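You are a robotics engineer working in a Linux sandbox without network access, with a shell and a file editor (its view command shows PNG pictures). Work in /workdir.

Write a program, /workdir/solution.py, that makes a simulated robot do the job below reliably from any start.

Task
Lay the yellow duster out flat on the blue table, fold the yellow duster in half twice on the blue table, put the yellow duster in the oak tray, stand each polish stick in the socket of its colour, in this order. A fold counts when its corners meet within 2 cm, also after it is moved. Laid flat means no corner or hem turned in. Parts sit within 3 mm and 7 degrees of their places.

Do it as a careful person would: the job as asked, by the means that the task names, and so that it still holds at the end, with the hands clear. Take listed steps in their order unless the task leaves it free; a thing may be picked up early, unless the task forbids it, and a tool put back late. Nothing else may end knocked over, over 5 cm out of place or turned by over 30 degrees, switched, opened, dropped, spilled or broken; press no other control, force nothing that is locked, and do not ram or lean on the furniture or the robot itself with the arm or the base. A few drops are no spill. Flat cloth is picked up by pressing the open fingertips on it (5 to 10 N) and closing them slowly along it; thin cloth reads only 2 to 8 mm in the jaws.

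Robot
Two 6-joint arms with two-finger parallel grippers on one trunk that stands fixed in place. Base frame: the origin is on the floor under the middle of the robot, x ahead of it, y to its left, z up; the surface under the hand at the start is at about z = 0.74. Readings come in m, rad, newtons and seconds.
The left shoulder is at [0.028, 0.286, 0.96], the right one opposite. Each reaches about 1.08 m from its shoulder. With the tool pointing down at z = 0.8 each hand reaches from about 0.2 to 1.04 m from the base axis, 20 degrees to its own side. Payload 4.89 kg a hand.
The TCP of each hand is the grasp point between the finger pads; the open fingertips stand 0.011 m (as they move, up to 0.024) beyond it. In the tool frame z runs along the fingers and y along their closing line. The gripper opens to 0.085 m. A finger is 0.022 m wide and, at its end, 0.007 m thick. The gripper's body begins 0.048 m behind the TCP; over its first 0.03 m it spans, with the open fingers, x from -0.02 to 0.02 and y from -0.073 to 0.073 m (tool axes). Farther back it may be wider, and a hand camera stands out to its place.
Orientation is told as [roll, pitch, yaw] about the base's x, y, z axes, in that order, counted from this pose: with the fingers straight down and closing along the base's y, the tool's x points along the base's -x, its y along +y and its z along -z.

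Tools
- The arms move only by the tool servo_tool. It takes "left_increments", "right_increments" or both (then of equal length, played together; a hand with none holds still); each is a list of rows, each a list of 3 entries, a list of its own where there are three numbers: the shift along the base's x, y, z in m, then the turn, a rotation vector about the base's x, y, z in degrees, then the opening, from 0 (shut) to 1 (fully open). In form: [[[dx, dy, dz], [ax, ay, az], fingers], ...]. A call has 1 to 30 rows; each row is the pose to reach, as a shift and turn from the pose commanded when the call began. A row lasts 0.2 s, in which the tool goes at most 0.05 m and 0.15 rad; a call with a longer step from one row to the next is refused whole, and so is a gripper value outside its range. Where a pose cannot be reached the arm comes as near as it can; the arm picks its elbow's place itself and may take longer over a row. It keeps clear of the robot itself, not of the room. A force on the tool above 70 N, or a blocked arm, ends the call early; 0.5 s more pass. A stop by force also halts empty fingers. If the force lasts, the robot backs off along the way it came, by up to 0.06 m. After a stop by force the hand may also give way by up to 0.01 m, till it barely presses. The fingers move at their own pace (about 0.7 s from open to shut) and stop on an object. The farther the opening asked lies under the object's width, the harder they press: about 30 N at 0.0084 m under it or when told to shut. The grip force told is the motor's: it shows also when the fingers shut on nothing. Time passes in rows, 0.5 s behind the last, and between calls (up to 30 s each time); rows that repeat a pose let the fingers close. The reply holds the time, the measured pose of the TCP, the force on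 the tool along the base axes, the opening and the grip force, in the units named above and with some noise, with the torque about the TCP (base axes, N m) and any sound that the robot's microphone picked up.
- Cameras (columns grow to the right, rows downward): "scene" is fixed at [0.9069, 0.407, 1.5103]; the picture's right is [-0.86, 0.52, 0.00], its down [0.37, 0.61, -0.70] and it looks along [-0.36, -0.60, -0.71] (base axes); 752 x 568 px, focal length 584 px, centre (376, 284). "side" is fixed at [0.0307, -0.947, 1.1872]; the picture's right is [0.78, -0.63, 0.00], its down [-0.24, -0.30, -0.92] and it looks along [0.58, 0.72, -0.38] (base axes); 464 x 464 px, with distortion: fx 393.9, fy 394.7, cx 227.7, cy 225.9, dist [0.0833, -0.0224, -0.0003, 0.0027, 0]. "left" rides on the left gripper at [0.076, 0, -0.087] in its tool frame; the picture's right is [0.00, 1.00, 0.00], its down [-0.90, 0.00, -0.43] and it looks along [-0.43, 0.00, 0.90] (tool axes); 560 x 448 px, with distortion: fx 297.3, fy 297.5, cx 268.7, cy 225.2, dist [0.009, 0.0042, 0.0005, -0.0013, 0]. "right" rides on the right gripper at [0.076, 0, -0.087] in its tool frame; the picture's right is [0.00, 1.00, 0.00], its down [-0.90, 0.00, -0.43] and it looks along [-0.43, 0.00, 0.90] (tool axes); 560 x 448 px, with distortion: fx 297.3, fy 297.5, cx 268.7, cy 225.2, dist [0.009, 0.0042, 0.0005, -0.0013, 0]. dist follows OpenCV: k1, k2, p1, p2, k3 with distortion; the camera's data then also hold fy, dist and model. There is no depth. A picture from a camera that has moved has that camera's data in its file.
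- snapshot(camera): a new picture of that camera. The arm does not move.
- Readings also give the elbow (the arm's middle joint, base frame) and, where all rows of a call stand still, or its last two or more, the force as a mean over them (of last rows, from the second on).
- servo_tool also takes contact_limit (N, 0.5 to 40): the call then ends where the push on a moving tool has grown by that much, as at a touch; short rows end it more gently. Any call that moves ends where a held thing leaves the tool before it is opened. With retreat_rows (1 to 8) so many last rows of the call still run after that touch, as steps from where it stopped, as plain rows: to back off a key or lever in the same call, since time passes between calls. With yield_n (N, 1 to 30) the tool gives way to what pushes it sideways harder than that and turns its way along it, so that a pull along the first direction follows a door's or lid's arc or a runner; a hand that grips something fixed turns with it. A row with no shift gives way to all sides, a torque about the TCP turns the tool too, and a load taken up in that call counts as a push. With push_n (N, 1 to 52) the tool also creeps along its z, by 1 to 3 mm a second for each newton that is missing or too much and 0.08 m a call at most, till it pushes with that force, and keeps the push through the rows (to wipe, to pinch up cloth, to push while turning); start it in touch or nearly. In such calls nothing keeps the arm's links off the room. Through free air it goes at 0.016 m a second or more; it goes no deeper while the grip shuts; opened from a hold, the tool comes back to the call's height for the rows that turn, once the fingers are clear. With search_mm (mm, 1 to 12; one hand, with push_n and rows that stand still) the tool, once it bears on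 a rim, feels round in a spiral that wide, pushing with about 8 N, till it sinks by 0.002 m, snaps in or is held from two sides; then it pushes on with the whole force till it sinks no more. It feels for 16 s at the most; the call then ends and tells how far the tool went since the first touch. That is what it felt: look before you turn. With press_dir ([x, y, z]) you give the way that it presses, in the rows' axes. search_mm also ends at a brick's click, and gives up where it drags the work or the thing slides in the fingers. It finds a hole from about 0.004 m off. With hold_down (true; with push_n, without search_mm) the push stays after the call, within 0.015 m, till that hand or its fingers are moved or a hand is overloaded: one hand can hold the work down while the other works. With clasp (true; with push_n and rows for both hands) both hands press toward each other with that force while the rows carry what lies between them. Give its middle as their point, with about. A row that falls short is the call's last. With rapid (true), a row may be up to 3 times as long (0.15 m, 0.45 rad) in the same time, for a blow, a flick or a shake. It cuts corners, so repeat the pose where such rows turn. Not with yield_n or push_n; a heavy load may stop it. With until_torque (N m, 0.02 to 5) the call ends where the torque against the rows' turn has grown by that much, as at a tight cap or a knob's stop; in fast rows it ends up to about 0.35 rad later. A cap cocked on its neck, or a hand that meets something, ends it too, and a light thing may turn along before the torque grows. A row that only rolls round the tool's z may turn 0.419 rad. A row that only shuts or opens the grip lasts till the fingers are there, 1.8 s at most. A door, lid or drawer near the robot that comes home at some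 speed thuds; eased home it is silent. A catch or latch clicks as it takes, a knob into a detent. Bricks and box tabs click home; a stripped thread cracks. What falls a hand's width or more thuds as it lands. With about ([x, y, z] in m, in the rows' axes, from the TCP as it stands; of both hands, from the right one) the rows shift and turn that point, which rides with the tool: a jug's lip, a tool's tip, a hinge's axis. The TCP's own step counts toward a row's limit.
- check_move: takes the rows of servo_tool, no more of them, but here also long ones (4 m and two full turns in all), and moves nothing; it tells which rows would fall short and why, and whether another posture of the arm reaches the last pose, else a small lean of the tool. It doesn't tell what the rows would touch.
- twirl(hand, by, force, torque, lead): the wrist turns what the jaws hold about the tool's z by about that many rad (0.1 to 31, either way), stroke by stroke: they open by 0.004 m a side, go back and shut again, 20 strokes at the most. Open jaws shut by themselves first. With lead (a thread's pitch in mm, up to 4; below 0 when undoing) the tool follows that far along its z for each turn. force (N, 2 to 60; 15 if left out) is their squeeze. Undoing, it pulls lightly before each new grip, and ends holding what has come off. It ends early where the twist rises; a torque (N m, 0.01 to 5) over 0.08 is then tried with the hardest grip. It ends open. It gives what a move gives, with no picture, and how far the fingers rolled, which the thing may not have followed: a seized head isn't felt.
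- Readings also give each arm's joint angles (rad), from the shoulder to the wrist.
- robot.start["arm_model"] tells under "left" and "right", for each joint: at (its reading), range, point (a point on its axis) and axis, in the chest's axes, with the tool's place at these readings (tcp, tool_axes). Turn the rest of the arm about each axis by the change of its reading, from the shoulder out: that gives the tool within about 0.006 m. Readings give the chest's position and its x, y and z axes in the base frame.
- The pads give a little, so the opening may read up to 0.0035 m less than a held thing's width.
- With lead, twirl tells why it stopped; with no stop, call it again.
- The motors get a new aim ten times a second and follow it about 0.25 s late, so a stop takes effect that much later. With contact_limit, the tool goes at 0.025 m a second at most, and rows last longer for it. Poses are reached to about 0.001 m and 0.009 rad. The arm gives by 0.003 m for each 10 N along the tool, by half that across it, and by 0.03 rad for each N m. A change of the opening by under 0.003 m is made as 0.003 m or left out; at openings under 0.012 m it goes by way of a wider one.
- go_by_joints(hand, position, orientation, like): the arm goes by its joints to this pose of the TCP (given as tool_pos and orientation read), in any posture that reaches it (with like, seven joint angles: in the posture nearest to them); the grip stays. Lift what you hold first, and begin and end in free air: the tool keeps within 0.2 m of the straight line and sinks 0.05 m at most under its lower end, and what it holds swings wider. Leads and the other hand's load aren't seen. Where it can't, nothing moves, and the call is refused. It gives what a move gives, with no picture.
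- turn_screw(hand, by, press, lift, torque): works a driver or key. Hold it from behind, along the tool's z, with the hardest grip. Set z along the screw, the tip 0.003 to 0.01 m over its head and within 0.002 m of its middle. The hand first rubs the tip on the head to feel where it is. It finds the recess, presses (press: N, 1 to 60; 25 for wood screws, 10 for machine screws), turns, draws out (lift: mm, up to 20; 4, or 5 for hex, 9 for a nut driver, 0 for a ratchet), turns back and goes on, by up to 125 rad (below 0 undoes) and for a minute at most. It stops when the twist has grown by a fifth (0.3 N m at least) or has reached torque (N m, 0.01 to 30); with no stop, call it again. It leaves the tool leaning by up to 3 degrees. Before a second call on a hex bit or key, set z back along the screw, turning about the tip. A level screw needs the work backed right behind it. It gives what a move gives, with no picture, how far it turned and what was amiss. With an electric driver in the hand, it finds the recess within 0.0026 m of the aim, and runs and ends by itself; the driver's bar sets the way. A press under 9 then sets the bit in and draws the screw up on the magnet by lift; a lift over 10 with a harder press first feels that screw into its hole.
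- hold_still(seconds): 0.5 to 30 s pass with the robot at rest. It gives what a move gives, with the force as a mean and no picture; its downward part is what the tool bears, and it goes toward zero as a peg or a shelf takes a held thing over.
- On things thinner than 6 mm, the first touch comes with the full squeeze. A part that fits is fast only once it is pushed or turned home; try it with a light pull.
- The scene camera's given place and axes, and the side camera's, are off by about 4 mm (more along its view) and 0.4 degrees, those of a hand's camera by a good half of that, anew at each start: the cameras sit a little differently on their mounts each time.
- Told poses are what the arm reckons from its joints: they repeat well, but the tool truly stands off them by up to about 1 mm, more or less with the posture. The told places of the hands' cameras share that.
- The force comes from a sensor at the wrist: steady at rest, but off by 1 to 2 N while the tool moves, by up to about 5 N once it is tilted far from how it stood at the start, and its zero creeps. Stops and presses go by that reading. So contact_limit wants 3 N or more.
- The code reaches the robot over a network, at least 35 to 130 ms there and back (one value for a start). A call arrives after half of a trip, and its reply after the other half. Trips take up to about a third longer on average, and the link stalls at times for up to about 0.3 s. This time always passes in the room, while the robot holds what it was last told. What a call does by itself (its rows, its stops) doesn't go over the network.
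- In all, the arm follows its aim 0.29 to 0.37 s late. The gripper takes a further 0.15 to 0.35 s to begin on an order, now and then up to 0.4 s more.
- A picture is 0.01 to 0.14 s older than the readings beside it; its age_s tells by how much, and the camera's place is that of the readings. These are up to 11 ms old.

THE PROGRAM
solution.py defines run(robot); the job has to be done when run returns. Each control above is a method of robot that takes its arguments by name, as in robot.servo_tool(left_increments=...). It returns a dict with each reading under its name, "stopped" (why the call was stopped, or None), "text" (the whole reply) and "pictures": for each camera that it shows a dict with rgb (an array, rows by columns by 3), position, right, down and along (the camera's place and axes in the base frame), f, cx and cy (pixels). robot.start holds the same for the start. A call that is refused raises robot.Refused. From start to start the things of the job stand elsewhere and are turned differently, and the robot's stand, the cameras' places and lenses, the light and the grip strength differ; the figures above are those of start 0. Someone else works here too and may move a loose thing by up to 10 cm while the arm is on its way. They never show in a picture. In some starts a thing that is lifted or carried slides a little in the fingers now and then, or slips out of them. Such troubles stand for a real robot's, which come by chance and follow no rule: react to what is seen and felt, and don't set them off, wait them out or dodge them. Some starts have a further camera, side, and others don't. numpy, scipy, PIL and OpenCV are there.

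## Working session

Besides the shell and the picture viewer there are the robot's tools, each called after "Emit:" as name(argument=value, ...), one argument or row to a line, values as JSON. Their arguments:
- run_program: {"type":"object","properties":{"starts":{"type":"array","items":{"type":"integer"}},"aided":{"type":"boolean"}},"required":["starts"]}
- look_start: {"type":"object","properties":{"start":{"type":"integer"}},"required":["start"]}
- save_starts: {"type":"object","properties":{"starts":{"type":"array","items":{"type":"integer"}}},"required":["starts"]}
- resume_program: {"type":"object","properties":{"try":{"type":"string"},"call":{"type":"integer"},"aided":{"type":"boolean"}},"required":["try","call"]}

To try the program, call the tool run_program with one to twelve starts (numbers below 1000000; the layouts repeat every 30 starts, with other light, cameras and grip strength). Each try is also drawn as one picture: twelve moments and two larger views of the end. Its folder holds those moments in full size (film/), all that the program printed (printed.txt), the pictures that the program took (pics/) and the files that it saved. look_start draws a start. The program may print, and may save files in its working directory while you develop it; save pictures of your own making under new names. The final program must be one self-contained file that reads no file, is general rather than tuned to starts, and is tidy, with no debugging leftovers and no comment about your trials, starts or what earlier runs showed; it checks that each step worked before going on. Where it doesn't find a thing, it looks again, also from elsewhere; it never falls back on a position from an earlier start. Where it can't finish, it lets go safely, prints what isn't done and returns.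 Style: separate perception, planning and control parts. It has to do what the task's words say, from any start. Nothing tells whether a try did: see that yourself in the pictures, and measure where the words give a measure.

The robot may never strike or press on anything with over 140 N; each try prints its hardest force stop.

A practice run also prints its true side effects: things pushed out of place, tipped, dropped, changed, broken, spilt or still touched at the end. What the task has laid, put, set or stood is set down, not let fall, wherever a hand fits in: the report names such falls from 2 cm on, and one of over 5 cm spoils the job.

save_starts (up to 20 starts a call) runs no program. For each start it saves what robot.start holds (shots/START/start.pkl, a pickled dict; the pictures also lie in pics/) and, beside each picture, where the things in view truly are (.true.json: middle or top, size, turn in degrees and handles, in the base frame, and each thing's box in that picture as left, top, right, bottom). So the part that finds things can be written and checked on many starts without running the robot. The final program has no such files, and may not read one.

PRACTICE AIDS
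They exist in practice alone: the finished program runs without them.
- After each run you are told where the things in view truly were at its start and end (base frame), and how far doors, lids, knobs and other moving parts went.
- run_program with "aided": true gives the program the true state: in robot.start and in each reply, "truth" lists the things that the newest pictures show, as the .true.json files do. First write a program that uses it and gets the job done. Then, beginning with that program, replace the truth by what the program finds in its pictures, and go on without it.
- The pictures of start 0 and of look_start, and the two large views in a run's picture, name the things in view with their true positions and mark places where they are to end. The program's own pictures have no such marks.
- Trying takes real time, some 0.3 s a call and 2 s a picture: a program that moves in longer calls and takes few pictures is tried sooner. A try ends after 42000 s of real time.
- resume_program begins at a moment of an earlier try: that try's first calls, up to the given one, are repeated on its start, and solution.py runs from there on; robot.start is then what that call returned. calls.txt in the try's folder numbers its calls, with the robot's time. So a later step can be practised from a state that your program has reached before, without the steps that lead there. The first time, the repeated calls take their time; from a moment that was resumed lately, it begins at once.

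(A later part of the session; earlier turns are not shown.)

```bash
cd /workdir && cat src/a_head.py src/b_percep.py
```

```text
"""Lay out and fold a duster, put it in its tray, and stand four polish sticks in their sockets.

Perception turns pictures into places and outlines on the table, planning chooses holds and paths,
control moves the arms, and Job takes the steps in their order and checks each one.
All lengths are in metres, all places in the base frame.
"""
from collections import namedtuple
from itertools import permutations, product

import cv2
import numpy as np
from scipy.optimize import minimize
from scipy.spatial.transform import Rotation

# The things of the job
TABLE_Z = 0.74
CLOTH_SIDE = 0.295
TRAY_SIDE, TRAY_HEIGHT, TRAY_FLOOR = 0.22, 0.028, 0.005
STICK_RADIUS, STICK_LENGTH = 0.013, 0.06
SOCKET_RADIUS, SOCKET_PITCH, SOCKET_FLOOR, SOCKET_TOP = 0.0195, 0.048, 0.008, 0.028
COLOURS = ("red", "white", "green", "blue")

# The robot
HANDS = ("left", "right")
SIDE = {"left": 1, "right": -1}
SHOULDER = {"left": np.array([0.06, 0.42, 0.96]), "right": np.array([0.06, -0.42, 0.96])}
UPPER_ARM, FOREARM, WRIST_OFFSET, WRIST_LINK, TOOL_LENGTH, WRIST_RANGE = 0.425, 0.392, 0.134, 0.1, 0.242, 2.9
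FULL_OPENING, FINGER_THICKNESS, SHUT_TIPS = 0.085, 0.007, 0.024
CAMERA_PLACE = np.array([0.076, 0.0, -0.087])
CLEAR_SIGHT = np.array([-0.174, 0.0, 0.985])        # middle of what a hand camera sees past the fingers
TOOL_DOWN = np.diag([-1.0, 1.0, -1.0])
UP = np.array([0.0, 0.0, 1.0])
AHEAD, LEFTWARD = np.eye(2)


class Trouble(Exception):
    """A step cannot be finished."""


# ---------------------------------------------------------------------------------------------
# Geometry
# ---------------------------------------------------------------------------------------------

def norm(v):
    return np.linalg.norm(v, axis=-1)


def unit(v):
    return np.asarray(v, float) / np.maximum(norm(v), 1e-9)[..., None]


def across(v):
    """The plane vector v turned left by a right angle."""
    return np.array([-v[1], v[0]])


def heading(v):
    return np.arctan2(v[1], v[0])


def toward(angle):
    return np.array([np.cos(angle), np.sin(angle)])


def wrap(angle, period=2 * np.pi):
    return (angle + period / 2) % period - period / 2


def flat(v):
    return np.array([v[0], v[1], 0.0])


def above(place, height):
    """The point that lies this high over a place on the table."""
    return np.array([place[0], place[1], TABLE_Z + height])


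def turn(axis, angle):
    return Rotation.from_rotvec(unit(axis) * angle).as_matrix()


def turned(v, angle):
    """The plane vector v turned left by an angle."""
    return v * np.cos(angle) + across(v) * np.sin(angle)


def box(centre, along, length, width):
    """Corners of a rectangle, counter-clockwise."""
    a, b = along * length / 2, across(along) * width / 2
    return np.array([centre - a - b, centre + a - b, centre + a + b, centre - a + b])


def depth_in(polygon, place):
    """Distance of a place from the polygon's border: positive inside, negative outside."""
    return cv2.pointPolygonTest(np.float32(polygon * 1e3), (float(place[0] * 1e3), float(place[1] * 1e3)), True) / 1e3


def area_of(polygon):
    return cv2.contourArea(np.float32(polygon))


def gap_to_segment(points, a, b):
    share = np.clip((points - a) @ (b - a) / max((b - a) @ (b - a), 1e-12), 0, 1)
    return norm(points - a - np.multiply.outer(share, b - a))


def fit_line(points):
    """A point on the best line through the points, and its direction from the first to the last."""
    middle = points.mean(0)
    direction = np.linalg.svd(points - middle, full_matrices=False)[2][0]
    return middle, direction if direction @ (points[-1] - points[0]) >= 0 else -direction


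def crossing(line, other):
    (p, u), (q, v) = line, other
    return p + u * np.linalg.lstsq(np.c_[u, -v], q - p, rcond=None)[0][0]


# ---------------------------------------------------------------------------------------------
# Perception
# ---------------------------------------------------------------------------------------------

Stick = namedtuple("Stick", "place axis fit")                   # axis is None while it stands upright
Socket = namedtuple("Socket", "place fit filled")
Tip = namedtuple("Tip", "index place angle sides bluntness merit")


class Tray(namedtuple("Tray", "place along")):
    def border(self, margin=0.0):
        return box(self.place, self.along, TRAY_SIDE + 2 * margin, TRAY_SIDE + 2 * margin)


class Stand(namedtuple("Stand", "place along sockets")):
    def border(self, margin=0.0):
        return box(self.place, self.along, 4 * SOCKET_PITCH + 2 * margin, SOCKET_PITCH + 2 * margin)

    def moved_to(self, colour, place):
        """The stand shifted so that the socket of this colour is at the place."""
        shift = place - self.sockets[colour]
        return Stand(self.place + shift, self.along, {name: socket + shift for name, socket in self.sockets.items()})


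class Grid:
    """A square raster on the table; rows run along x and columns along y."""

    def __init__(self, centre, half, step):
        self.start, self.step = np.asarray(centre, float) - half, step
        ticks = np.arange(round(2 * half / step)) * step
        self.places = np.stack(np.meshgrid(ticks, ticks, indexing="ij"), -1) + self.start

    def fill(self, polygon):
        mask = np.zeros(self.places.shape[:2], np.uint8)
        cv2.fillPoly(mask, [np.int32(np.round((polygon - self.start) / self.step))[:, ::-1].copy()], 1)
        return mask > 0

    def borders(self, mask):
        """Outlines of the mask's patches, the largest first."""
        found = cv2.findContours(np.uint8(mask), cv2.RETR_EXTERNAL, cv2.CHAIN_APPROX_NONE)[0]
        return [c[:, 0, ::-1] * self.step + self.start for c in sorted(found, key=cv2.contourArea, reverse=True)]


def disc(radius):
    return cv2.getStructuringElement(cv2.MORPH_ELLIPSE, (2 * radius + 1, 2 * radius + 1))


def opened(mask, radius):
    return cv2.morphologyEx(np.uint8(mask), cv2.MORPH_OPEN, disc(radius)) > 0


def closed(mask, radius):
    return cv2.morphologyEx(np.uint8(mask), cv2.MORPH_CLOSE, disc(radius)) > 0


def grown(mask, radius):
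    return cv2.dilate(np.uint8(mask), disc(radius)) > 0


class View:
    """One picture, its camera model and its colour masks.

    offset corrects the camera's told place along the picture's right and down;
    fingers says that it is a hand camera, whose lower corners show the gripper.
    """

    def __init__(self, picture, offset=(0.0, 0.0), fingers=False):
        u, _, vt = np.linalg.svd(np.array([picture["right"], picture["down"], picture["along"]], float))
        self.axes = u @ vt
        self.origin = np.array(picture["position"], float) + np.array(offset) @ self.axes[:2]
        f, cx, cy = picture["f"], picture["cx"], picture["cy"]
        self.matrix = np.array([[f, 0, cx], [0, picture.get("fy", f), cy], [0, 0, 1]], float)
        self.distortion = np.array(picture.get("dist", np.zeros(5)), float)
        rows, columns = np.indices(picture["rgb"].shape[:2])
        gripper = ((rows > cy + 0.11 * f) & (abs(columns - cx) > 0.27 * f)) | (rows > cy + 0.6 * f)
        self.clear = np.pad(~(gripper & fingers)[2:-2, 2:-2], 2)
        rgb = cv2.GaussianBlur(np.float32(picture["rgb"]), (0, 0), 0.8) + 4
        self.pallor = rgb.min(-1)
        self.shade = np.log(np.float32(picture["rgb"][..., :2]).sum(-1) + 8)
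        self.masks = {colour: mask & self.clear for colour, mask in self.sort_colours(rgb).items()}

    @staticmethod
    def sort_colours(rgb):
        """Masks by colour; pale ones are judged against the table's own blue, which carries the colour cast."""
        r, g, b = np.moveaxis(rgb, -1, 0)
        table = (b > 1.06 * r) & (b > g) & (b > 45)
        usual = np.median(rgb[table], 0) if table.sum() > 500 else np.array([115.0, 128.0, 147.0])
        warmth = np.log(r / b * usual[2] / usual[0])
        blueness = np.where(table, b + g - 2 * r, usual[2] + usual[1] - 2 * usual[0])
        small = cv2.resize(np.uint8(np.clip(blueness, 0, 255)), None, fx=0.25, fy=0.25, interpolation=cv2.INTER_AREA)
        nearby = cv2.resize(cv2.medianBlur(small, 41), r.shape[::-1])
        red = (r > 1.45 * g) & (g - b < 0.3 * (r - b)) & (r > 45)
        green = (g > 1.12 * r) & (g > 1.15 * b) & (g > 25)
        warm = (warmth > 0.56) & (r > 40) & ~red & ~green
        return {"table": table, "red": red, "green": green, "warm": warm,
                "blue": table & (blueness - nearby > 32) & (g > 1.18 * r),
                "white": (warmth > 0.17) & ~warm & (r > 0.95 * b) & (r < 1.2 * g) & (g > 0.68 * usual[1]) & ~green,
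                "yellow": warm & (g > 0.72 * r) & (g - b > 0.72 * (r - b)) & (b < 0.62 * g)}

    def project(self, points):
        c = (np.asarray(points, float) - self.origin) @ self.axes.T
        x, y = (c[..., i] / np.maximum(c[..., 2], 1e-3) for i in (0, 1))
        k1, k2, p1, p2, k3 = self.distortion
        rr = np.minimum(x * x + y * y, 2.5)
        gain = 1 + rr * (k1 + rr * (k2 + rr * k3))
        bent = np.stack([x * gain + 2 * p1 * x * y + p2 * (rr + 2 * x * x),
                         y * gain + 2 * p2 * x * y + p1 * (rr + 2 * y * y)], -1)
        return bent * np.diag(self.matrix)[:2] + self.matrix[:2, 2]

    def place_of(self, pixel, height):
        """Where the pixel's ray is this high over the table."""
        x, y = cv2.undistortPoints(np.float64(pixel).reshape(1, 1, 2), self.matrix, self.distortion).ravel()
        ray = np.array([x, y, 1]) @ self.axes
        return (self.origin + ray * (TABLE_Z + height - self.origin[2]) / min(ray[2], -1e-3))[:2]

    def slant(self, place):
        """How far the line of sight to a place runs sideways for each metre that it falls."""
        return (place - self.origin[:2]) / (self.origin[2] - TABLE_Z)

    def on_grid(self, image, grid, height):
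        """An image of this view laid onto the grid, for things at this height."""
        points = np.dstack([grid.places, np.full(grid.places.shape[:2], TABLE_Z + height)])
        pixels = np.float32(np.clip(self.project(points), -10, 5000))
        return cv2.remap(np.float32(image), pixels[..., 0], pixels[..., 1], cv2.INTER_LINEAR)

    def from_above(self, mask, grid, height=0.0):
        return self.on_grid(mask, grid, height) > 0.5

    def silhouette(self, points):
        """The mask of the pixels that a convex body covers."""
        hull = cv2.convexHull(np.int32(np.clip(np.round(self.project(points)), -5000, 5000)))
        return cv2.fillConvexPoly(np.zeros(self.clear.shape, np.uint8), hull, 1) > 0


def camera_offset(views, places):
    """The error of a hand camera's place, from where two of its views put the same thing."""
    shifts = [view.axes[:2, :2] + np.outer(view.axes[:2, 2], view.slant(place)) for view, place in zip(views, places)]
    return np.linalg.solve((shifts[0] - shifts[1]).T, places[1] - places[0])


# Table, tray, stand and sticks

def find_table(views):
    """The rectangle of the blue top, as far as the views show it."""
    grid = Grid((0.8, 0.0), 1.2, 0.005)
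    borders = grid.borders(np.any([opened(view.from_above(view.masks["table"], grid), 5) for view in views], 0))
    if not borders or area_of(borders[0]) < 0.05:
        return None
    top, limits = grid.fill(borders[0]), []
    for lines in (top.T, top):
        lines = lines[lines.sum(1) > 20]
        limits.append((np.percentile(lines.argmax(1), 15), len(top) - 1 - np.percentile(lines[:, ::-1].argmax(1), 15)))
    low, high = np.array(limits).T * grid.step + grid.start
    return box((low + high) / 2, AHEAD, *(high - low))


def find_tray(view, table):
    """The wooden square on the table, or None if the view does not show all of it."""
    grid = Grid(table.mean(0), 0.7, 0.002)
    wood = view.from_above(view.masks["warm"], grid, TRAY_HEIGHT) & grid.fill(table)
    yellow = view.from_above(view.masks["yellow"], grid, TRAY_HEIGHT)
    for border in grid.borders(opened(closed(wood, 2), 12)):
        centre, size, angle = cv2.minAreaRect(np.float32(border))
        square = max(abs(np.array(size) - TRAY_SIDE)) < 0.018 and area_of(border) > 0.88 * size[0] * size[1]
        if square and yellow[grid.fill(border)].mean() < 0.7:
            return Tray(np.array(centre, float), toward(wrap(np.radians(angle), np.pi / 2)))
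    return None


RIM = np.array([toward(angle) for angle in np.arange(20) * np.pi / 10])


def upright_cylinder(place, radius, low, high):
    return np.array([above(place + radius * spoke, height) for height in (low, high) for spoke in RIM])


def standing_stick(place, floor=0.0):
    return upright_cylinder(place, STICK_RADIUS, floor, floor + STICK_LENGTH)


def socket_ring(place, margin=0.0):
    return upright_cylinder(place, SOCKET_RADIUS + margin, SOCKET_FLOOR, SOCKET_TOP)


def filled_socket(place):
    return np.vstack([socket_ring(place), standing_stick(place, SOCKET_FLOOR)])


def lying_stick(pose):
    """pose holds the place of its middle and the heading of its axis, as an arc at its end."""
    axis = toward(pose[2] / STICK_LENGTH)
    return np.array([above(pose[:2] + axis * end + across(axis) * STICK_RADIUS * x, STICK_RADIUS * (1 + y))
                     for end in (-STICK_LENGTH / 2, STICK_LENGTH / 2) for x, y in RIM])


def overlap(view, patch, points):
    """Shared over joint area of a convex patch of pixels and the outline of a convex body."""
    body = cv2.convexHull(np.float32(view.project(points)))
    shared = cv2.intersectConvexConvex(patch, body)[0]
    return shared / (cv2.contourArea(patch) + cv2.contourArea(body) - shared)


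def fit_body(view, patch, shape, guess):
    """The parameters with which a shape covers the patch best, and how well it does."""
    simplex = np.vstack([guess, guess + 0.004 * np.eye(len(guess))])
    best = minimize(lambda p: -overlap(view, patch, shape(p)), guess, method="Nelder-Mead",
                    options={"initial_simplex": simplex, "xatol": 2e-4, "fatol": 2e-3, "maxfev": 80})
    return best.x, -best.fun


def stands_out(view, patch):
    """Whether a patch is clearly paler than what is round it."""
    inside = cv2.fillConvexPoly(np.zeros(view.clear.shape, np.uint8), np.int32(patch), 1) > 0
    return np.percentile(view.pallor[inside], 85) > 1.2 * np.median(view.pallor[grown(inside, 6) & ~grown(inside, 2)])


def colour_patches(view, colour, table, within=True):
    """Convex patches of a colour that are wholly in view, over the table, and of a stick's or socket's size."""
    cut_off = grown(~view.clear, 1)
    masks = [opened(view.masks[colour] & within, 1 + (colour == "white"))]
    if colour == "white" and masks[0].any():            # glare can make grey things pale, but less so than white ones
        masks += [opened(masks[0] & (view.shade > level), 1) for level in np.log([200, 260, 320, 380, 440])]
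    for border in (b for mask in masks for b in cv2.findContours(np.uint8(mask), cv2.RETR_EXTERNAL, cv2.CHAIN_APPROX_NONE)[0]):
        patch = cv2.convexHull(np.float32(border))
        moments = cv2.moments(patch)
        if moments["m00"] < 40 or cut_off[border[:, 0, 1], border[:, 0, 0]].any():
            continue
        middle = np.array([moments["m10"], moments["m01"]]) / moments["m00"]
        place = view.place_of(middle, 0.03)
        size = moments["m00"] * (norm(above(place, 0.03) - view.origin) / view.matrix[0, 0]) ** 2
        if depth_in(table, place) > -0.01 and 3e-4 < size < 5e-3 and (colour != "white" or stands_out(view, patch)):
            yield patch, middle


def shows_stick_top(view, colour, place):
    """Whether the top of a stick is seen over the socket at this place, about as light as the socket's rim."""
    grid = Grid(place, 0.022, 0.001)
    radii, height = norm(grid.places - place), SOCKET_FLOOR + STICK_LENGTH
    rim = np.median(view.on_grid(view.shade, grid, SOCKET_TOP)[abs(radii - SOCKET_RADIUS + 0.0025) < 0.001])
    top = view.from_above(view.masks[colour], grid, height) & (view.on_grid(view.shade, grid, height) > rim - 0.25)
    return top[radii < 0.75 * STICK_RADIUS].mean() > 0.85


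def socket_candidates(view, colour, table):
    found = []
    for patch, middle in colour_patches(view, colour, table):
        place, fit = fit_body(view, patch, filled_socket, view.place_of(middle, 0.03))
        if fit > 0.8 and shows_stick_top(view, colour, place):
            found.append(Socket(place, fit, True))
        else:
            found.append(Socket(*fit_body(view, patch, socket_ring, view.place_of(middle, 0.018)), False))
    return [socket for socket in found if socket.fit > 0.65]


def find_socket(view, colour, table):
    """The socket of this colour, empty or with its stick; or None."""
    good = [socket for socket in socket_candidates(view, colour, table) if socket.fit > 0.8]
    return max(good, key=lambda socket: socket.fit, default=None)


def find_stand(view, table):
    """The row of four empty sockets; a single unclear one is told from the other three if it lies between them."""
    slots = (np.arange(4) - 1.5) * SOCKET_PITCH
    found = {colour: socket_candidates(view, colour, table) for colour in COLOURS}
    best, best_score = None, 2.0
    for first, last in permutations(COLOURS, 2):
        for a, b in product(found[first], found[last]):
            if abs(norm(b.place - a.place) - 3 * SOCKET_PITCH) > 0.01:
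                continue
            for inner in permutations(set(COLOURS) - {first, last}):
                order, along = (first, *inner, last), unit(b.place - a.place)
                expected = (a.place + b.place) / 2 + np.outer(slots, along)
                near = [[s for s in found[colour] if norm(s.place - place) < 0.008] for colour, place in zip(order, expected)]
                seen = [(slot, max(sockets, key=lambda s: s.fit)) for slot, sockets in zip(slots, near) if sockets]
                score = sum(socket.fit for _, socket in seen)
                if score > best_score:
                    middle = np.average([socket.place - slot * along for slot, socket in seen], 0,
                                        [socket.fit ** 8 for _, socket in seen])
                    best, best_score = Stand(middle, along, dict(zip(order, middle + np.outer(slots, along)))), score
    return best


def find_stick(view, colour, table, stand):
    """The stick of this colour, upright or lying, anywhere but on the stand; None if it is not seen well.

    From a slant the two ways of lying look much alike, and upright is preferred the more.
    """
    found = []
    for patch, middle in colour_patches(view, colour, table, ~view.silhouette(socket_ring(stand.sockets[colour], 0.004))):
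        place, fit = fit_body(view, patch, standing_stick, view.place_of(middle, STICK_LENGTH / 2))
        level = np.array([view.place_of(pixel, STICK_RADIUS) for pixel in patch[:, 0]])
        guess = np.r_[view.place_of(middle, STICK_RADIUS), heading(fit_line(level)[1]) * STICK_LENGTH]
        pose, lying_fit = fit_body(view, patch, lying_stick, guess)
        if lying_fit > fit + 0.05 + 0.15 * norm(view.slant(place)):
            found.append(Stick(pose[:2], toward(pose[2] / STICK_LENGTH), lying_fit))
        else:
            found.append(Stick(place, None, fit))
    good = [stick for stick in found if stick.fit > 0.6 and depth_in(stand.border(), stick.place) < 0]
    return max(good, key=lambda stick: stick.fit, default=None)


# The duster

class Outline:
    """The duster's outline on the table, counter-clockwise in even steps."""

    STEP = 0.002

    def __init__(self, border, view, height):
        if cv2.contourArea(np.float32(border), True) < 0:
            border = border[::-1]
        border = sum(np.roll(border, k, 0) for k in range(-2, 3)) / 5
        ring = np.vstack([border, border[:1]])
        run = np.r_[0, np.cumsum(norm(np.diff(ring, axis=0)))]
        self.points = np.stack([np.interp(np.arange(0, run[-1], self.STEP), run, ring[:, i]) for i in (0, 1)], 1)
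        self.area = area_of(self.points)
        self.cover = self.area / CLOTH_SIDE ** 2
        centre, size, angle = cv2.minAreaRect(np.float32(self.points))
        self.place = np.array(centre, float)
        self.length, self.width = max(size), min(size)
        self.along = toward(np.radians(angle) + (size[0] < size[1]) * np.pi / 2)
        self.grid = Grid(self.place, 0.3, 0.001)
        inside = self.grid.fill(self.points)
        self.whole = view.from_above(view.clear, self.grid, height)[grown(inside, 4)].all()
        self.depths = cv2.distanceTransform(np.uint8(inside), cv2.DIST_L2, 5) * self.grid.step
        self.inner = self.depths > 0.004
        shade, weight = view.on_grid(view.shade, self.grid, height), np.float32(self.inner)
        fine, coarse = (cv2.GaussianBlur(shade * weight, (0, 0), blur) / (cv2.GaussianBlur(weight, (0, 0), blur) + 1e-4)
                        for blur in (1.5, 6))
        self.wrinkles = abs(fine - coarse)
        self.tips = self.find_tips()

    def depth(self, places):
        """How far these places lie inside the outline."""
        cells = np.clip(np.int32(np.round((places - self.grid.start) / self.grid.step)), 0, len(self.depths) - 1)
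        return self.depths[cells[..., 0], cells[..., 1]]

    def roughness(self, a, b, reach):
        """How wrinkled the cloth looks near the line from a to b; smooth cloth gives less than 1."""
        near = gap_to_segment(self.grid.places[self.inner][::7], a, b) < reach
        return self.wrinkles[self.inner][::7][near].mean() / 0.013 if near.any() else 3.0

    def stretch(self, first, last):
        """The points from one index on to another."""
        return self.points[(first + np.arange((last - first) % len(self.points) + 1)) % len(self.points)]

    def tip_at(self, index):
        """The bend of the outline at an index; merit tells how much it looks like one of the duster's own corners."""
        ahead = fit_line(self.stretch(index + 3, index + 14))
        behind = fit_line(self.stretch(index - 14, index - 3)[::-1])
        angle = (heading(behind[1]) - heading(ahead[1])) % (2 * np.pi)
        bluntness = norm(self.points - crossing(ahead, behind)).min()
        place = self.points[index]
        doubt = self.roughness(place, place, 0.06) * np.exp(2 * abs(angle - np.pi / 2)) * (1 + (bluntness / 0.006) ** 2)
        return Tip(index, place, angle, (ahead[1], behind[1]), bluntness, 1 / (1 + 0.7 * doubt))

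    def find_tips(self):
        onward, before = np.roll(self.points, -7, 0) - self.points, self.points - np.roll(self.points, 7, 0)
        bend = wrap(heading(onward.T) - heading(before.T))
        peak = np.all([bend >= np.roll(bend, k) for k in range(-9, 10)], 0)
        return [self.tip_at(index) for index in np.flatnonzero(peak & (bend > 0.45))]

    def bow(self, first, last):
        """How far the outline between two indices leaves the straight line."""
        points = self.stretch(first, last)
        return gap_to_segment(points, points[0], points[-1]).max()

    def hem_end(self, tip, sense):
        """Where the straight hem ends that leaves a tip counter-clockwise (sense 1) or clockwise (-1)."""
        steps = 10
        while steps * self.STEP < CLOTH_SIDE and self.bow(*(tip.index, tip.index + sense * steps)[::sense]) < 0.008:
            steps += 2
        return self.tip_at((tip.index + sense * (steps - 4)) % len(self.points))

    def corners(self):
        """The bends that stand out farthest toward the corners of the bounding rectangle, counter-clockwise."""
        diagonals = [toward(heading(self.along) + np.pi / 4 + k * np.pi / 2) for k in range(4)]
        return [self.tip_at(int(np.argmax(self.points @ diagonal))) for diagonal in diagonals]

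    def edge_point(self, place, outward):
        """Where the line from a place inside the outline leaves it."""
        offsets = self.points - place
        return place + outward * (offsets[abs(offsets @ across(outward)) < 0.012] @ outward).max()


def find_cloth(view, table, tray, height=0.003):
    """The outline of the largest yellow patch; off the wood its pale and shaded parts count too."""
    coarse = Grid(table.mean(0), 0.75, 0.005)
    patches = coarse.borders(opened(view.from_above(view.masks["yellow"], coarse, height), 1))
    patches = [p for p in patches if area_of(p) > 0.003 and depth_in(table, p.mean(0)) > -0.05]
    if not patches:
        return None
    grid = Grid(patches[0].mean(0), 0.33, 0.001)
    yellow = closed(opened(view.from_above(view.masks["yellow"], grid, height), 2), 4)
    off_wood = grid.fill(table - 0.008 * np.sign(table - table.mean(0))) & ~grid.fill(tray.border(0.02))
    cloth = opened(yellow | (view.from_above(view.masks["warm"], grid, height) & off_wood), 1)
    border = max(grid.borders(cloth), key=lambda b: (grid.fill(b) & yellow).sum())
    return Outline(border, view, height)


def lies_flat(outline):
    """Whether the outline is the full square with four crisp corners."""
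    corners = outline.corners()
    places = np.array([corner.place for corner in corners])
    sides, diagonals = norm(places - np.roll(places, 1, 0)), norm(places[:2] - places[2:])
    return (outline.cover > 0.92 and sides.min() > CLOTH_SIDE - 0.018 and abs(diagonals[0] - diagonals[1]) < 0.02
            and all(c.bluntness < 0.005 and abs(c.angle - np.pi / 2) < 0.35 for c in corners))


def is_folded(outline, times):
    """Whether the outline is that of the duster folded in half so many times, its layers edge on edge."""
    length, width = CLOTH_SIDE / times, CLOTH_SIDE / 2
    return (-0.02 < outline.length - length < 0.015 and -0.02 < outline.width - width < 0.012
            and outline.area > 0.9 * outline.length * outline.width)
```

```bash
cd /workdir && cat src/c_plan.py
```

```text
# ---------------------------------------------------------------------------------------------
# Planning
# ---------------------------------------------------------------------------------------------

class Pose(namedtuple("Pose", "point yaw lean opening")):
    """Where the shut fingertips are, the hand's turn about the vertical, its lean as a level rotation vector,
    and the opening of the jaws."""

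    @property
    def axes(self):
        return Rotation.from_rotvec(flat(self.lean)).as_matrix() @ turn(UP, self.yaw) @ TOOL_DOWN

    @property
    def tcp(self):
        return self.point - SHUT_TIPS * self.axes[:, 2]

    @property
    def closing(self):
        return across(toward(self.yaw))

    def moved(self, shift=(0.0, 0.0), rise=0.0):
        return self._replace(point=self.point + flat(shift) + rise * UP)

    def at(self, place, height):
        return self._replace(point=above(place, height))

    def open(self, opening):
        return self._replace(opening=opening)

    def blend(self, other, share):
        return Pose(*(a + (b - a) * share for a, b in zip(self[:3], other[:3])), other.opening)


NO_LEAN = np.zeros(2)
Hold = namedtuple("Hold", "place closing still")        # still points to the finger that is to stay where it is


def tip_retreat(opening):
    """How far the fingertips stand behind their shut place; they swing on links of 57 mm."""
    return 0.05715 - np.sqrt(0.05715 ** 2 - (opening / 2 - 0.0055) ** 2)


def shoulder_pan(hand, pose):
    wrist = pose.tcp - TOOL_LENGTH * pose.axes[:, 2] - SHOULDER[hand]
    return heading(wrist) + SIDE[hand] * np.arcsin(WRIST_OFFSET / max(norm(wrist[:2]), WRIST_OFFSET))


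def wrist_joints(hand, pose):
    """The arm's three wrist joints, from the forearm's end to the tool."""
    sideways = flat(across(toward(shoulder_pan(hand, pose))))
    third = pose.tcp - TOOL_LENGTH * pose.axes[:, 2]
    second = third - WRIST_LINK * unit(np.cross(pose.axes[:, 2], sideways))
    return second + WRIST_OFFSET * SIDE[hand] * sideways, second, third


def reach_to_spare(hand, pose):
    """By how much the arm reaches a pose, with its wrist in range and off the table; negative if it does not."""
    pan, wrist = shoulder_pan(hand, pose), wrist_joints(hand, pose)[0]
    span = norm(wrist - SHOULDER[hand])
    return min(UPPER_ARM + FOREARM - 0.02 - span, span - 0.16, wrist[2] - TABLE_Z - 0.13,
               0.95 - abs(pose.axes[:2, 2] @ across(toward(pan))), WRIST_RANGE - abs(pose.yaw - pan))


def arm_body(hand, pose):
    """Centres and radii of balls that cover the arm, the gripper and its camera."""
    first, second, third = wrist_joints(hand, pose)
    line, inward, link = first - SHOULDER[hand], second - first, unit(third - second)
    ahead = min((UPPER_ARM ** 2 - FOREARM ** 2 + line @ line) / (2 * norm(line)), UPPER_ARM)
    elbow = (SHOULDER[hand] + unit(line) * ahead
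             + unit(UP - unit(line) * unit(line)[2]) * np.sqrt(UPPER_ARM ** 2 - ahead ** 2))
    jaws, tool = pose.axes[:, 1] * (0.03 + 0.3 * pose.opening), pose.axes[:, 2]
    knuckles, camera = pose.tcp - 0.055 * tool, pose.tcp + pose.axes @ CAMERA_PLACE
    limbs = [(SHOULDER[hand] + inward, elbow + inward, 0.06), (elbow + inward, elbow, 0.06), (elbow, first, 0.048),
             (first - 0.2 * inward, second, 0.045), (second - 0.02 * link, third, 0.045),
             (third - 0.02 * tool, knuckles - 0.04 * tool, 0.045), (knuckles - jaws, knuckles + jaws, 0.025),
             (knuckles, camera, 0.03)]
    return np.vstack([np.linspace(a, b, 10) for a, b, _ in limbs]), np.repeat([radius for *_, radius in limbs], 10)


def arm_gap(poses):
    """The least distance between the two arms in these poses."""
    (left, left_radii), (right, right_radii) = (arm_body(hand, poses[hand]) for hand in HANDS)
    return (norm(left[:, None] - right) - left_radii[:, None] - right_radii).min()


def can_follow(ways):
    """Whether the arms reach all waypoints and keep clear of each other along the ways."""
    if any(reach_to_spare(hand, pose) < 0 for hand, way in ways.items() for pose in way):
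        return False
    steps = range(len(ways["left"]) - 1) if len(ways) == 2 else ()
    return all(arm_gap({hand: way[k].blend(way[k + 1], share) for hand, way in ways.items()}) > 0.022
               for k in steps for share in (0, 0.5, 1))


def leaning(hand, pose, most=0.9, axis=None):
    """The pose leaned toward the shoulder, or away, as little as the arm needs, about a given axis if so; or None."""
    axis = across(unit(SHOULDER[hand][:2] - pose.point[:2])) if axis is None else axis
    for angle in sorted(np.arange(-most, most + 1e-6, 0.03), key=abs):
        if reach_to_spare(hand, leaned := pose._replace(lean=pose.lean + axis * angle)) > 0:
            return leaned
    return None


def reaching(hand, pose):
    return leaning(hand, pose) or pose


def nearer_hand(place):
    return min(HANDS, key=lambda hand: norm(place - SHOULDER[hand][:2]))


def rest_pose(hand):
    return Pose(np.array([0.42, 0.55 * SIDE[hand], TABLE_Z + 0.32]), 0.0, NO_LEAN, FULL_OPENING)


def look_pose(hand, place, distance, yaw):
    """The pose from which the hand camera sees a place from this far, as steeply as the arm allows, and its slant."""
    outward = across(unit(SHOULDER[hand][:2] - place))
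    for slant in np.arange(0, 1.0, 0.04):
        pose = Pose(np.zeros(3), yaw, across(toward(yaw)) * -np.arcsin(CLEAR_SIGHT[0]) + outward * slant, FULL_OPENING)
        camera = above(place, 0) - distance * pose.axes @ CLEAR_SIGHT
        pose = pose._replace(point=camera - pose.axes @ (CAMERA_PLACE - SHUT_TIPS * UP))
        if reach_to_spare(hand, pose) > 0:
            break
    return pose, slant


def best_look_pose(hand, place, distance, yaw_now):
    options = [look_pose(hand, place, distance, yaw) for yaw in (0, -np.pi / 2, np.pi / 2)]
    return min(options, key=lambda option: option[1] + 0.06 * abs(option[0].yaw - yaw_now))[0]


def half_turn(hand, place, along=None):
    """Two yaws, half a turn apart and within the wrist's range; square to a direction if one is given."""
    first = shoulder_pan(hand, Pose(above(place, 0), 0, NO_LEAN, 0)) - np.pi / 2
    if along is not None:
        first += wrap(heading(along) - first, np.pi / 2)
    return first, first + np.pi


def survey_places(table):
    middle, size = table.mean(0), np.ptp(table, axis=0)
    return [middle + size * share for share in ((-0.2, 0.25), (0.2, 0.25), (0.2, -0.25), (-0.2, -0.25))]


# The duster

PINCH_OPENING, DEEP_OPENING, DRAG_OPENING = 0.046, 0.06, 0.03
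HANG_HEIGHT, OVERHANG = 0.4, 0.06


class Lane(namedtuple("Lane", "near length middle")):
    """The strip, from the table's near edge on, in which the duster is laid out and folded."""

    HALF_WIDTH = 0.23

    def at(self, run, offset=0.0):
        return np.array([self.near + run, self.middle + offset])

    @property
    def home(self):
        """Where the duster is turned and folded."""
        return self.at(self.length / 2)

    def border(self, margin=0.0):
        return box(self.home, AHEAD, self.length + 2 * margin, 2 * (self.HALF_WIDTH + margin))


def plan_lane(table, tray, stand):
    """The lane most nearly ahead of the robot that is free of the tray and the stand, as long as both hands reach."""
    (near, right), (_, left) = table.min(0), table.max(0)
    taken = np.vstack([tray.border(), stand.border()])[:, 1]
    middles = [y for y in np.arange(right + Lane.HALF_WIDTH, left - Lane.HALF_WIDTH, 0.01)
               if not taken.min() - Lane.HALF_WIDTH < y < taken.max() + Lane.HALF_WIDTH]
    if not middles:
        raise Trouble("there is no room to lay the duster out")
    lane = Lane(near, 0.45, min(middles, key=lambda y: abs(y - np.clip(0, right + 0.42, left - 0.42))))
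    while lane.length > CLOTH_SIDE and not all(
            leaning(hand, Pose(above(lane.at(lane.length, 0.13 * SIDE[hand]), 0), 0, NO_LEAN, 0), 0.6) for hand in HANDS):
        lane = lane._replace(length=lane.length - 0.01)
    return lane


def splay(offset):
    """The lean that keeps a hand's wrist off its partner's; offset leads from their middle to the hand."""
    return across(unit(offset)) * 4 * max(0, 0.1 - norm(offset))


def press_poses(holds, opening, yaws):
    """Poses with both open fingertips on the table at each hold, or None; they may only lean about the closing line."""
    middle, poses = np.mean([hold.place for hold in holds.values()], 0), {}
    for hand, hold in holds.items():
        yaw = yaws[hand] + wrap(heading(hold.closing) - np.pi / 2 - yaws[hand], np.pi)
        lean = hold.closing * (splay(hold.place - middle) @ hold.closing)
        poses[hand] = leaning(hand, Pose(above(hold.place, 0), yaw, lean, opening), 0.6, hold.closing)
    feasible = None not in poses.values() and can_follow({hand: [pose] * 2 for hand, pose in poses.items()})
    return poses if feasible else None


def carry_pose(hand, middle, offset, height, yaw):
    return reaching(hand, Pose(above(middle + offset, height), yaw, splay(offset), 0))


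def cameras_out(facing):
    """The yaws of two hands side by side that close along the heading which they face."""
    return {hand: facing - SIDE[hand] * np.pi / 2 for hand in HANDS}


def facing_of(left, right):
    """The heading that two hands at these places face."""
    return wrap(heading(left - right) - np.pi / 2)


def hold_at_tip(outline, tip, closing, partner=None):
    """The hold nearest to a tip with both fingertips on the cloth, closing as nearly as wanted; or None.

    The finger toward a partner hold stays where it is, since the cloth between the two cannot give.
    """
    spots = Grid(tip.place, 0.05, 0.002).places.reshape(-1, 2)
    options = []
    for swing in np.radians(np.arange(-180, 180, 22.5)):
        line = toward(heading(closing) + swing)
        pads = [line * reach + across(line) * edge for reach in (0, PINCH_OPENING + FINGER_THICKNESS) for edge in (-0.009, 0.009)]
        good = spots[np.min([outline.depth(spots + pad) for pad in pads], 0) > 0.005]
        if len(good):
            spot = good[np.argmin(norm(good - tip.place))]
            still = line * (partner is not None and line @ unit(partner - spot) > 0.3)
            hold = Hold(spot + line * (PINCH_OPENING + FINGER_THICKNESS) / 2, line, still)
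            options.append((norm(spot - tip.place) + 0.02 * abs(wrap(swing, np.pi)), hold))
    return min(options, key=lambda option: option[0])[1] if options else None


def pair_merit(outline, a, b):
    """How much two tips look like the ends of one of the duster's hems."""
    span = norm(a.place - b.place)
    straight = np.exp(-(outline.bow(a.index, b.index) / 0.027) ** 2)
    hem = straight * min(span / CLOTH_SIDE, 1) / (1 + 0.3 * outline.roughness(a.place, b.place, 0.04) ** 2)
    return (a.merit * b.merit * (0.6 + 0.6 * hem) + 0.15 * (a.merit + b.merit) + 0.3 * span
            + hem * (0.15 + 1.2 * max(a.merit, b.merit) ** 2) - 8 * max(0, span - CLOTH_SIDE - 0.02))


def is_near(place, places, reach):
    return any(norm(place - other) < reach for other in places)


def hem_pairs(outline, held, missed, turn_cost):
    """Pairs of tips for the right and the left hand, the most promising first.

    The two places that were held last count for less, and so does any place where a pinch missed.
    """
    pairs = [(a, b) for a, b in permutations(outline.tips, 2)
             if len(outline.stretch(a.index, b.index)) <= len(outline.points) / 2]
    for tip, sense in product(outline.tips, (1, -1)):
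        if tip.merit > 0.35:
            pairs.append((tip, outline.hem_end(tip, sense))[::sense])

    def rank(pair):
        return (turn_cost * (abs(facing_of(pair[1].place, pair[0].place)) > 1.4) - pair_merit(outline, *pair)
                + 0.5 * all(is_near(tip.place, held, 0.09) for tip in pair)
                + 0.3 * sum(is_near(tip.place, missed, 0.05) for tip in pair))

    return sorted((pair for pair in pairs if norm(pair[0].place - pair[1].place) > 0.13), key=rank)[:12]


def clear_of(place, obstacles, margin):
    return all(depth_in(border, place) < -margin for border in obstacles)


def swing_ways(start, place, height, facing, yaws):
    """Ways that lift the cloth and bring it over a place; two hands turn about their middle to face a heading."""
    places = {hand: pose.point[:2] for hand, pose in start.items()}
    middle = np.mean(list(places.values()), 0)
    angle = facing - facing_of(**places) if len(start) == 2 else 0
    return {hand: [carry_pose(hand, middle + (place - middle) * share, turned(places[hand] - middle, angle * share),
                              min(height, 0.3 + share), pose.yaw + (yaws[hand] - pose.yaw) * share)
                   for share in (0, 1 / 3, 2 / 3, 1)] for hand, pose in start.items()}


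def track_ways(track, span, facing, yaws):
    """Ways along a track of places and heights for one hand, or for two that are a span apart."""
    return {hand: [carry_pose(hand, place, across(toward(facing)) * SIDE[hand] * span / 2, height, yaw)
                   for place, height in track] for hand, yaw in yaws.items()}


Lift = namedtuple("Lift", "holds poses")


def pair_lift(outline, right, left, lane):
    """The lift by two tips, or None if the arms cannot do it.

    The fingers close across the hem and the same face stays up: turning it over would leave the hem folded in.
    """
    closing = across(unit(left.place - right.place))
    holds = {"left": hold_at_tip(outline, left, closing, right.place),
             "right": hold_at_tip(outline, right, closing, left.place)}
    if None in holds.values() or abs(facing := facing_of(holds["left"].place, holds["right"].place)) > 1.75:
        return None
    poses = press_poses(holds, PINCH_OPENING, cameras_out(facing))
    if poses is None:
        return None
    shut = {hand: pose.moved(holds[hand].still * PINCH_OPENING / 2).open(0) for hand, pose in poses.items()}
    ways = swing_ways(shut, lane.at(0.05), HANG_HEIGHT, 0, cameras_out(0))
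    return Lift(holds, poses) if can_follow({hand: [poses[hand], shut[hand], *ways[hand]] for hand in HANDS}) else None


def one_hand_lifts(outline, missed):
    """The ways of lifting the duster by one tip, the most promising first, and at last by its middle."""
    tips = sorted(outline.tips, key=lambda tip: is_near(tip.place, missed, 0.05) - tip.merit)
    holds = [hold_at_tip(outline, tip, side) for tip in tips for side in tip.sides]
    for hold in filter(None, holds + [Hold(outline.place, closing, np.zeros(2)) for closing in (LEFTWARD, AHEAD)]):
        hand = nearer_hand(hold.place)
        if poses := press_poses({hand: hold}, PINCH_OPENING, {hand: 0}):
            yield Lift({hand: hold}, poses)


def side_toward(along, wanted):
    """Of the four sides of a square with this axis, the one that faces most nearly the wanted way."""
    return max((turned(along, k * np.pi / 2) for k in range(4)), key=wanted.dot)


def laying_track(start, direction, profile):
    """Places and heights along which hanging cloth is lowered and drawn out; profile lists (run, height)."""
    return [(start + direction * run, height) for run, height in profile]


def track_over_edge(lane):
    """Down in front of the table, then low across it: its edge strips out corners and hems that are turned in."""
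    return laying_track(lane.at(0), AHEAD, [(-OVERHANG, HANG_HEIGHT), (-OVERHANG, 0.05), (0, 0.03),
                                            (lane.length, 0.03), (lane.length, 0.005)])


def track_aslant(lane, hand):
    """Down at 45 degrees and across the lane, so that the duster's two ends lie one to each hand."""
    start, end = lane.at(0.06, -0.14 * SIDE[hand]), lane.at(lane.length - 0.03, 0.18 * SIDE[hand])
    return laying_track(start, end - start, [(0, HANG_HEIGHT), (0.8, 0.05), (1, 0.03), (1, 0.005)])


def drag_ways(spots, centre, shift, angle):
    """Ways for hands that press on spots of the duster, shift it and turn it about a centre; None if they cannot."""
    middle = np.mean(list(spots.values()), 0)
    facing = facing_of(**spots) if len(spots) == 2 else 0
    ways = {hand: [carry_pose(hand, centre + shift * share + turned(middle - centre, angle * share),
                              turned(spot - middle, angle * share), 0, facing + angle * share).open(DRAG_OPENING)
                   for share in np.linspace(0, 1, 2 + int(abs(angle) / 0.3))] for hand, spot in spots.items()}
    return ways if can_follow(ways) else None


def plan_slide(outline, shift):
    """Ways that press on the duster near its two leading corners, so that it is drawn and not pushed; or None."""
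    direction = unit(shift)
    inner = outline.points + unit(outline.place - outline.points) * 0.05
    right, left = sorted((inner[np.argmax(inner @ (direction + side * across(direction)))] for side in (1, -1)),
                         key=LEFTWARD.dot)
    middle = (left + right) / 2
    return (drag_ways({"left": left, "right": right}, middle, shift, 0)
            or drag_ways({nearer_hand(middle): middle}, middle, shift, 0))


def plan_turn(outline, angle, goal, has_room):
    """Ways for two pressing hands that bring the duster to a goal and turn it by as much of an angle as they can."""
    options = []
    for facing in np.linspace(-1.2, 1.2, 13):
        line = outline.place + np.outer(np.arange(0.16, -0.16, -0.005), across(toward(facing)))
        line = [spot for spot in line[outline.depth(line) > 0.027] if has_room(spot)]
        if line and (span := norm(line[0] - line[-1])) > 0.13:
            part = np.clip(angle, -1.2 - facing, 1.2 - facing)
            options.append((max(abs(angle - part), 0.5) - 3 * span, {"left": line[0], "right": line[-1]}, part))
    for share in (1, 0.7):
        for _, spots, part in sorted(options, key=lambda option: option[0])[:5]:
            useful = abs(part) >= min(abs(angle), 0.8)
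            if useful and (ways := drag_ways(spots, outline.place, goal - outline.place, part * share)):
                return ways
    return None


FOLD_HEIGHT, FOLD_SLANT = 0.155, 0.8
FOLD_PROFILE = [(-0.126, FOLD_HEIGHT), (-0.106, 0.105), (0.004, 0.03), (0.074, 0.012), (0.074, 0.008)]
TRAY_PROFILE = [(-0.14, FOLD_HEIGHT), (-0.1, 0.14), (-0.04, 0.12), (0.0, 0.085), (0.04, 0.04), (0.066, 0.02), (0.066, 0.014)]


def crease_holds(outline):
    """Holds at both ends of the next crease: across a strip, or as nearly across the lane as a square allows."""
    corners = np.array([corner.place for corner in outline.corners()])
    middles = (corners + np.roll(corners, -1, 0)) / 2
    lines = middles - np.roll(middles, 2, 0)
    k = max((k for k in range(4) if norm(lines[k]) < 1.3 * norm(lines).min()), key=lambda k: lines[k][1])
    line = unit(lines[k])
    centre = middles[k] - lines[k] / 2 + across(line) * 0.002       # the half that ends on top comes out longer
    return {hand: Hold(outline.edge_point(centre, line * SIDE[hand]) - line * SIDE[hand] * 0.016, across(line), np.zeros(2))
            for hand in HANDS}


def first_fold_track(lane, facing):
    return laying_track(lane.home, toward(facing), FOLD_PROFILE)


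def second_fold_track(lane):
    """Over the table's edge, which presses the stiffer halves of the strip together."""
    end = lane.length / 2 + 0.06
    return laying_track(lane.at(0), AHEAD, [(0.05, 0.2), (-OVERHANG - 0.015, 0.2), (-OVERHANG - 0.015, 0.04), (0, 0.02),
                                            (end, 0.015), (end, 0.008)])


def first_fold_facing(lane):
    """The heading along which the first fold is laid: aslant, so that both hands can then take the second crease."""
    for facing in (FOLD_SLANT, -FOLD_SLANT):
        second = facing - np.copysign(np.pi / 2, facing)
        if (can_follow(track_ways(first_fold_track(lane, facing), CLOTH_SIDE - 0.032, facing, cameras_out(facing)))
                and can_follow(track_ways([(lane.home, 0)] * 2, CLOTH_SIDE / 2 - 0.032, second, cameras_out(second)))):
            return facing
    return 0.0


# The sticks

GRIP_HEIGHT, STICK_OPENING = 0.033, 0.046


def stick_pose(place, yaw, tilt, height=GRIP_HEIGHT, opening=STICK_OPENING):
    """The pose whose pads meet an upright stick; tilt leans the hand about its closing line."""
    pose = Pose(np.zeros(3), yaw, across(toward(yaw)) * tilt, opening)
    return pose._replace(point=above(place, height + 0.011) + 0.011 * pose.axes[:, 2])


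def room_for_fingers(pose, things):
    """The least gap between the open fingers and the points of other things."""
    if not len(things):
        return 1.0
    reach = pose.closing * (pose.opening / 2 + 0.008)
    return gap_to_segment(things, pose.point[:2] - reach, pose.point[:2] + reach).min() - 0.013


def plan_stick_grasp(hand, place, things, yaw_wanted, most_tilt=0.7):
    """The yaw and tilt with which a hand takes an upright stick with room for its fingers, and their cost; or None."""
    options = []
    for yaw in np.radians(np.arange(-120, 121, 15)):
        tilt = next((t for t in -np.arange(0, most_tilt + 1e-6, 0.05)
                     if reach_to_spare(hand, stick_pose(place, yaw, t).moved(rise=0.08)) > 0), None)
        if tilt is not None:
            cramped = max(0, 0.015 - room_for_fingers(stick_pose(place, yaw, tilt), things))
            options.append((100 * cramped + abs(tilt) + 0.05 * abs(yaw - yaw_wanted), yaw, tilt))
    return min(options, default=None)


def plan_set_down(hand, places, yaw, tilt, things):
    """The first of the places where a stick held at this tilt can be stood, with the pose for it; or None."""
    for place in places:
        for swing in np.radians((0, 20, -20, 45, -45, 70, -70, 90, -90)):
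            pose = stick_pose(place, yaw + swing, tilt)
            body = [place + toward(pose.yaw) * np.sin(tilt) * back for back in (0, 0.2)]
            roomy = not len(things) or abs(tilt) < 0.5 or gap_to_segment(things, *body).min() > 0.06
            if roomy and min(reach_to_spare(hand, pose), reach_to_spare(hand, pose.moved(rise=0.08))) > 0:
                return place, pose
    return None


def free_places(table, things, keep_out):
    """Places on the table where a stick can stand and be taken again."""
    low, high = table.min(0) + 0.045, table.max(0) - (0.1, 0.045)
    places = map(np.array, product(*(np.arange(a, b, 0.02) for a, b in zip(low, high))))
    return [place for place in places
            if clear_of(place, keep_out, 0) and (not len(things) or norm(things - place).min() > 0.06)]


def reaches_upright(hand, place):
    return reach_to_spare(hand, stick_pose(place, 0, 0).moved(rise=0.09)) > 0


def carrying_height(start, end, things):
    """How far a stick is raised on its way: just off the table where nothing is near, else over everything."""
    return 0.006 if not len(things) or gap_to_segment(things, start, end).min() > 0.05 else 0.078


def socket_look_pose(hand, socket, yaw):
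    """The pose, with a held stick clear of the others, in which the hand camera is right over a socket."""
    return reaching(hand, stick_pose(socket + toward(yaw) * CAMERA_PLACE[0], yaw, 0).moved(rise=0.085))


def way_to_socket(pose, socket, yaw, things):
    """Just off the table toward the socket for as far as nothing is near, and then up."""
    start = pose.point[:2]
    shares = [share for share in np.linspace(0, 1, 30)
              if gap_to_segment(things, start, start + (socket - start) * share).min() > 0.05]
    last = pose.moved((socket - start) * max(shares, default=0))._replace(yaw=yaw if shares else pose.yaw)
    return [pose.moved(rise=0.006), last.moved(rise=0.006), last.moved(rise=0.085)]


def plan_righting(stick, things):
    """Hand, grasp pose and tilt after a quarter turn for a lying stick, the roomiest first.

    The hand leans by 30 degrees toward the end that will be on top, and by 60 degrees the other way once it stands.
    """
    options = []
    for hand, end, whole_turns in product(HANDS, (1, -1), (0, 1, -1)):
        top = stick.axis * end
        yaw = heading(-top) + 2 * np.pi * whole_turns
        pose = stick_pose(stick.place + top * 0.012, yaw, -np.pi / 6, height=0.006)
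        if min(reach_to_spare(hand, pose), reach_to_spare(hand, pose.moved(rise=0.1))) > 0:
            options.append((min(room_for_fingers(pose, things), 0.02) - 0.002 * abs(yaw), hand, pose))
    return [(hand, pose, np.pi / 3) for _, hand, pose in sorted(options, key=lambda option: -option[0])]
```

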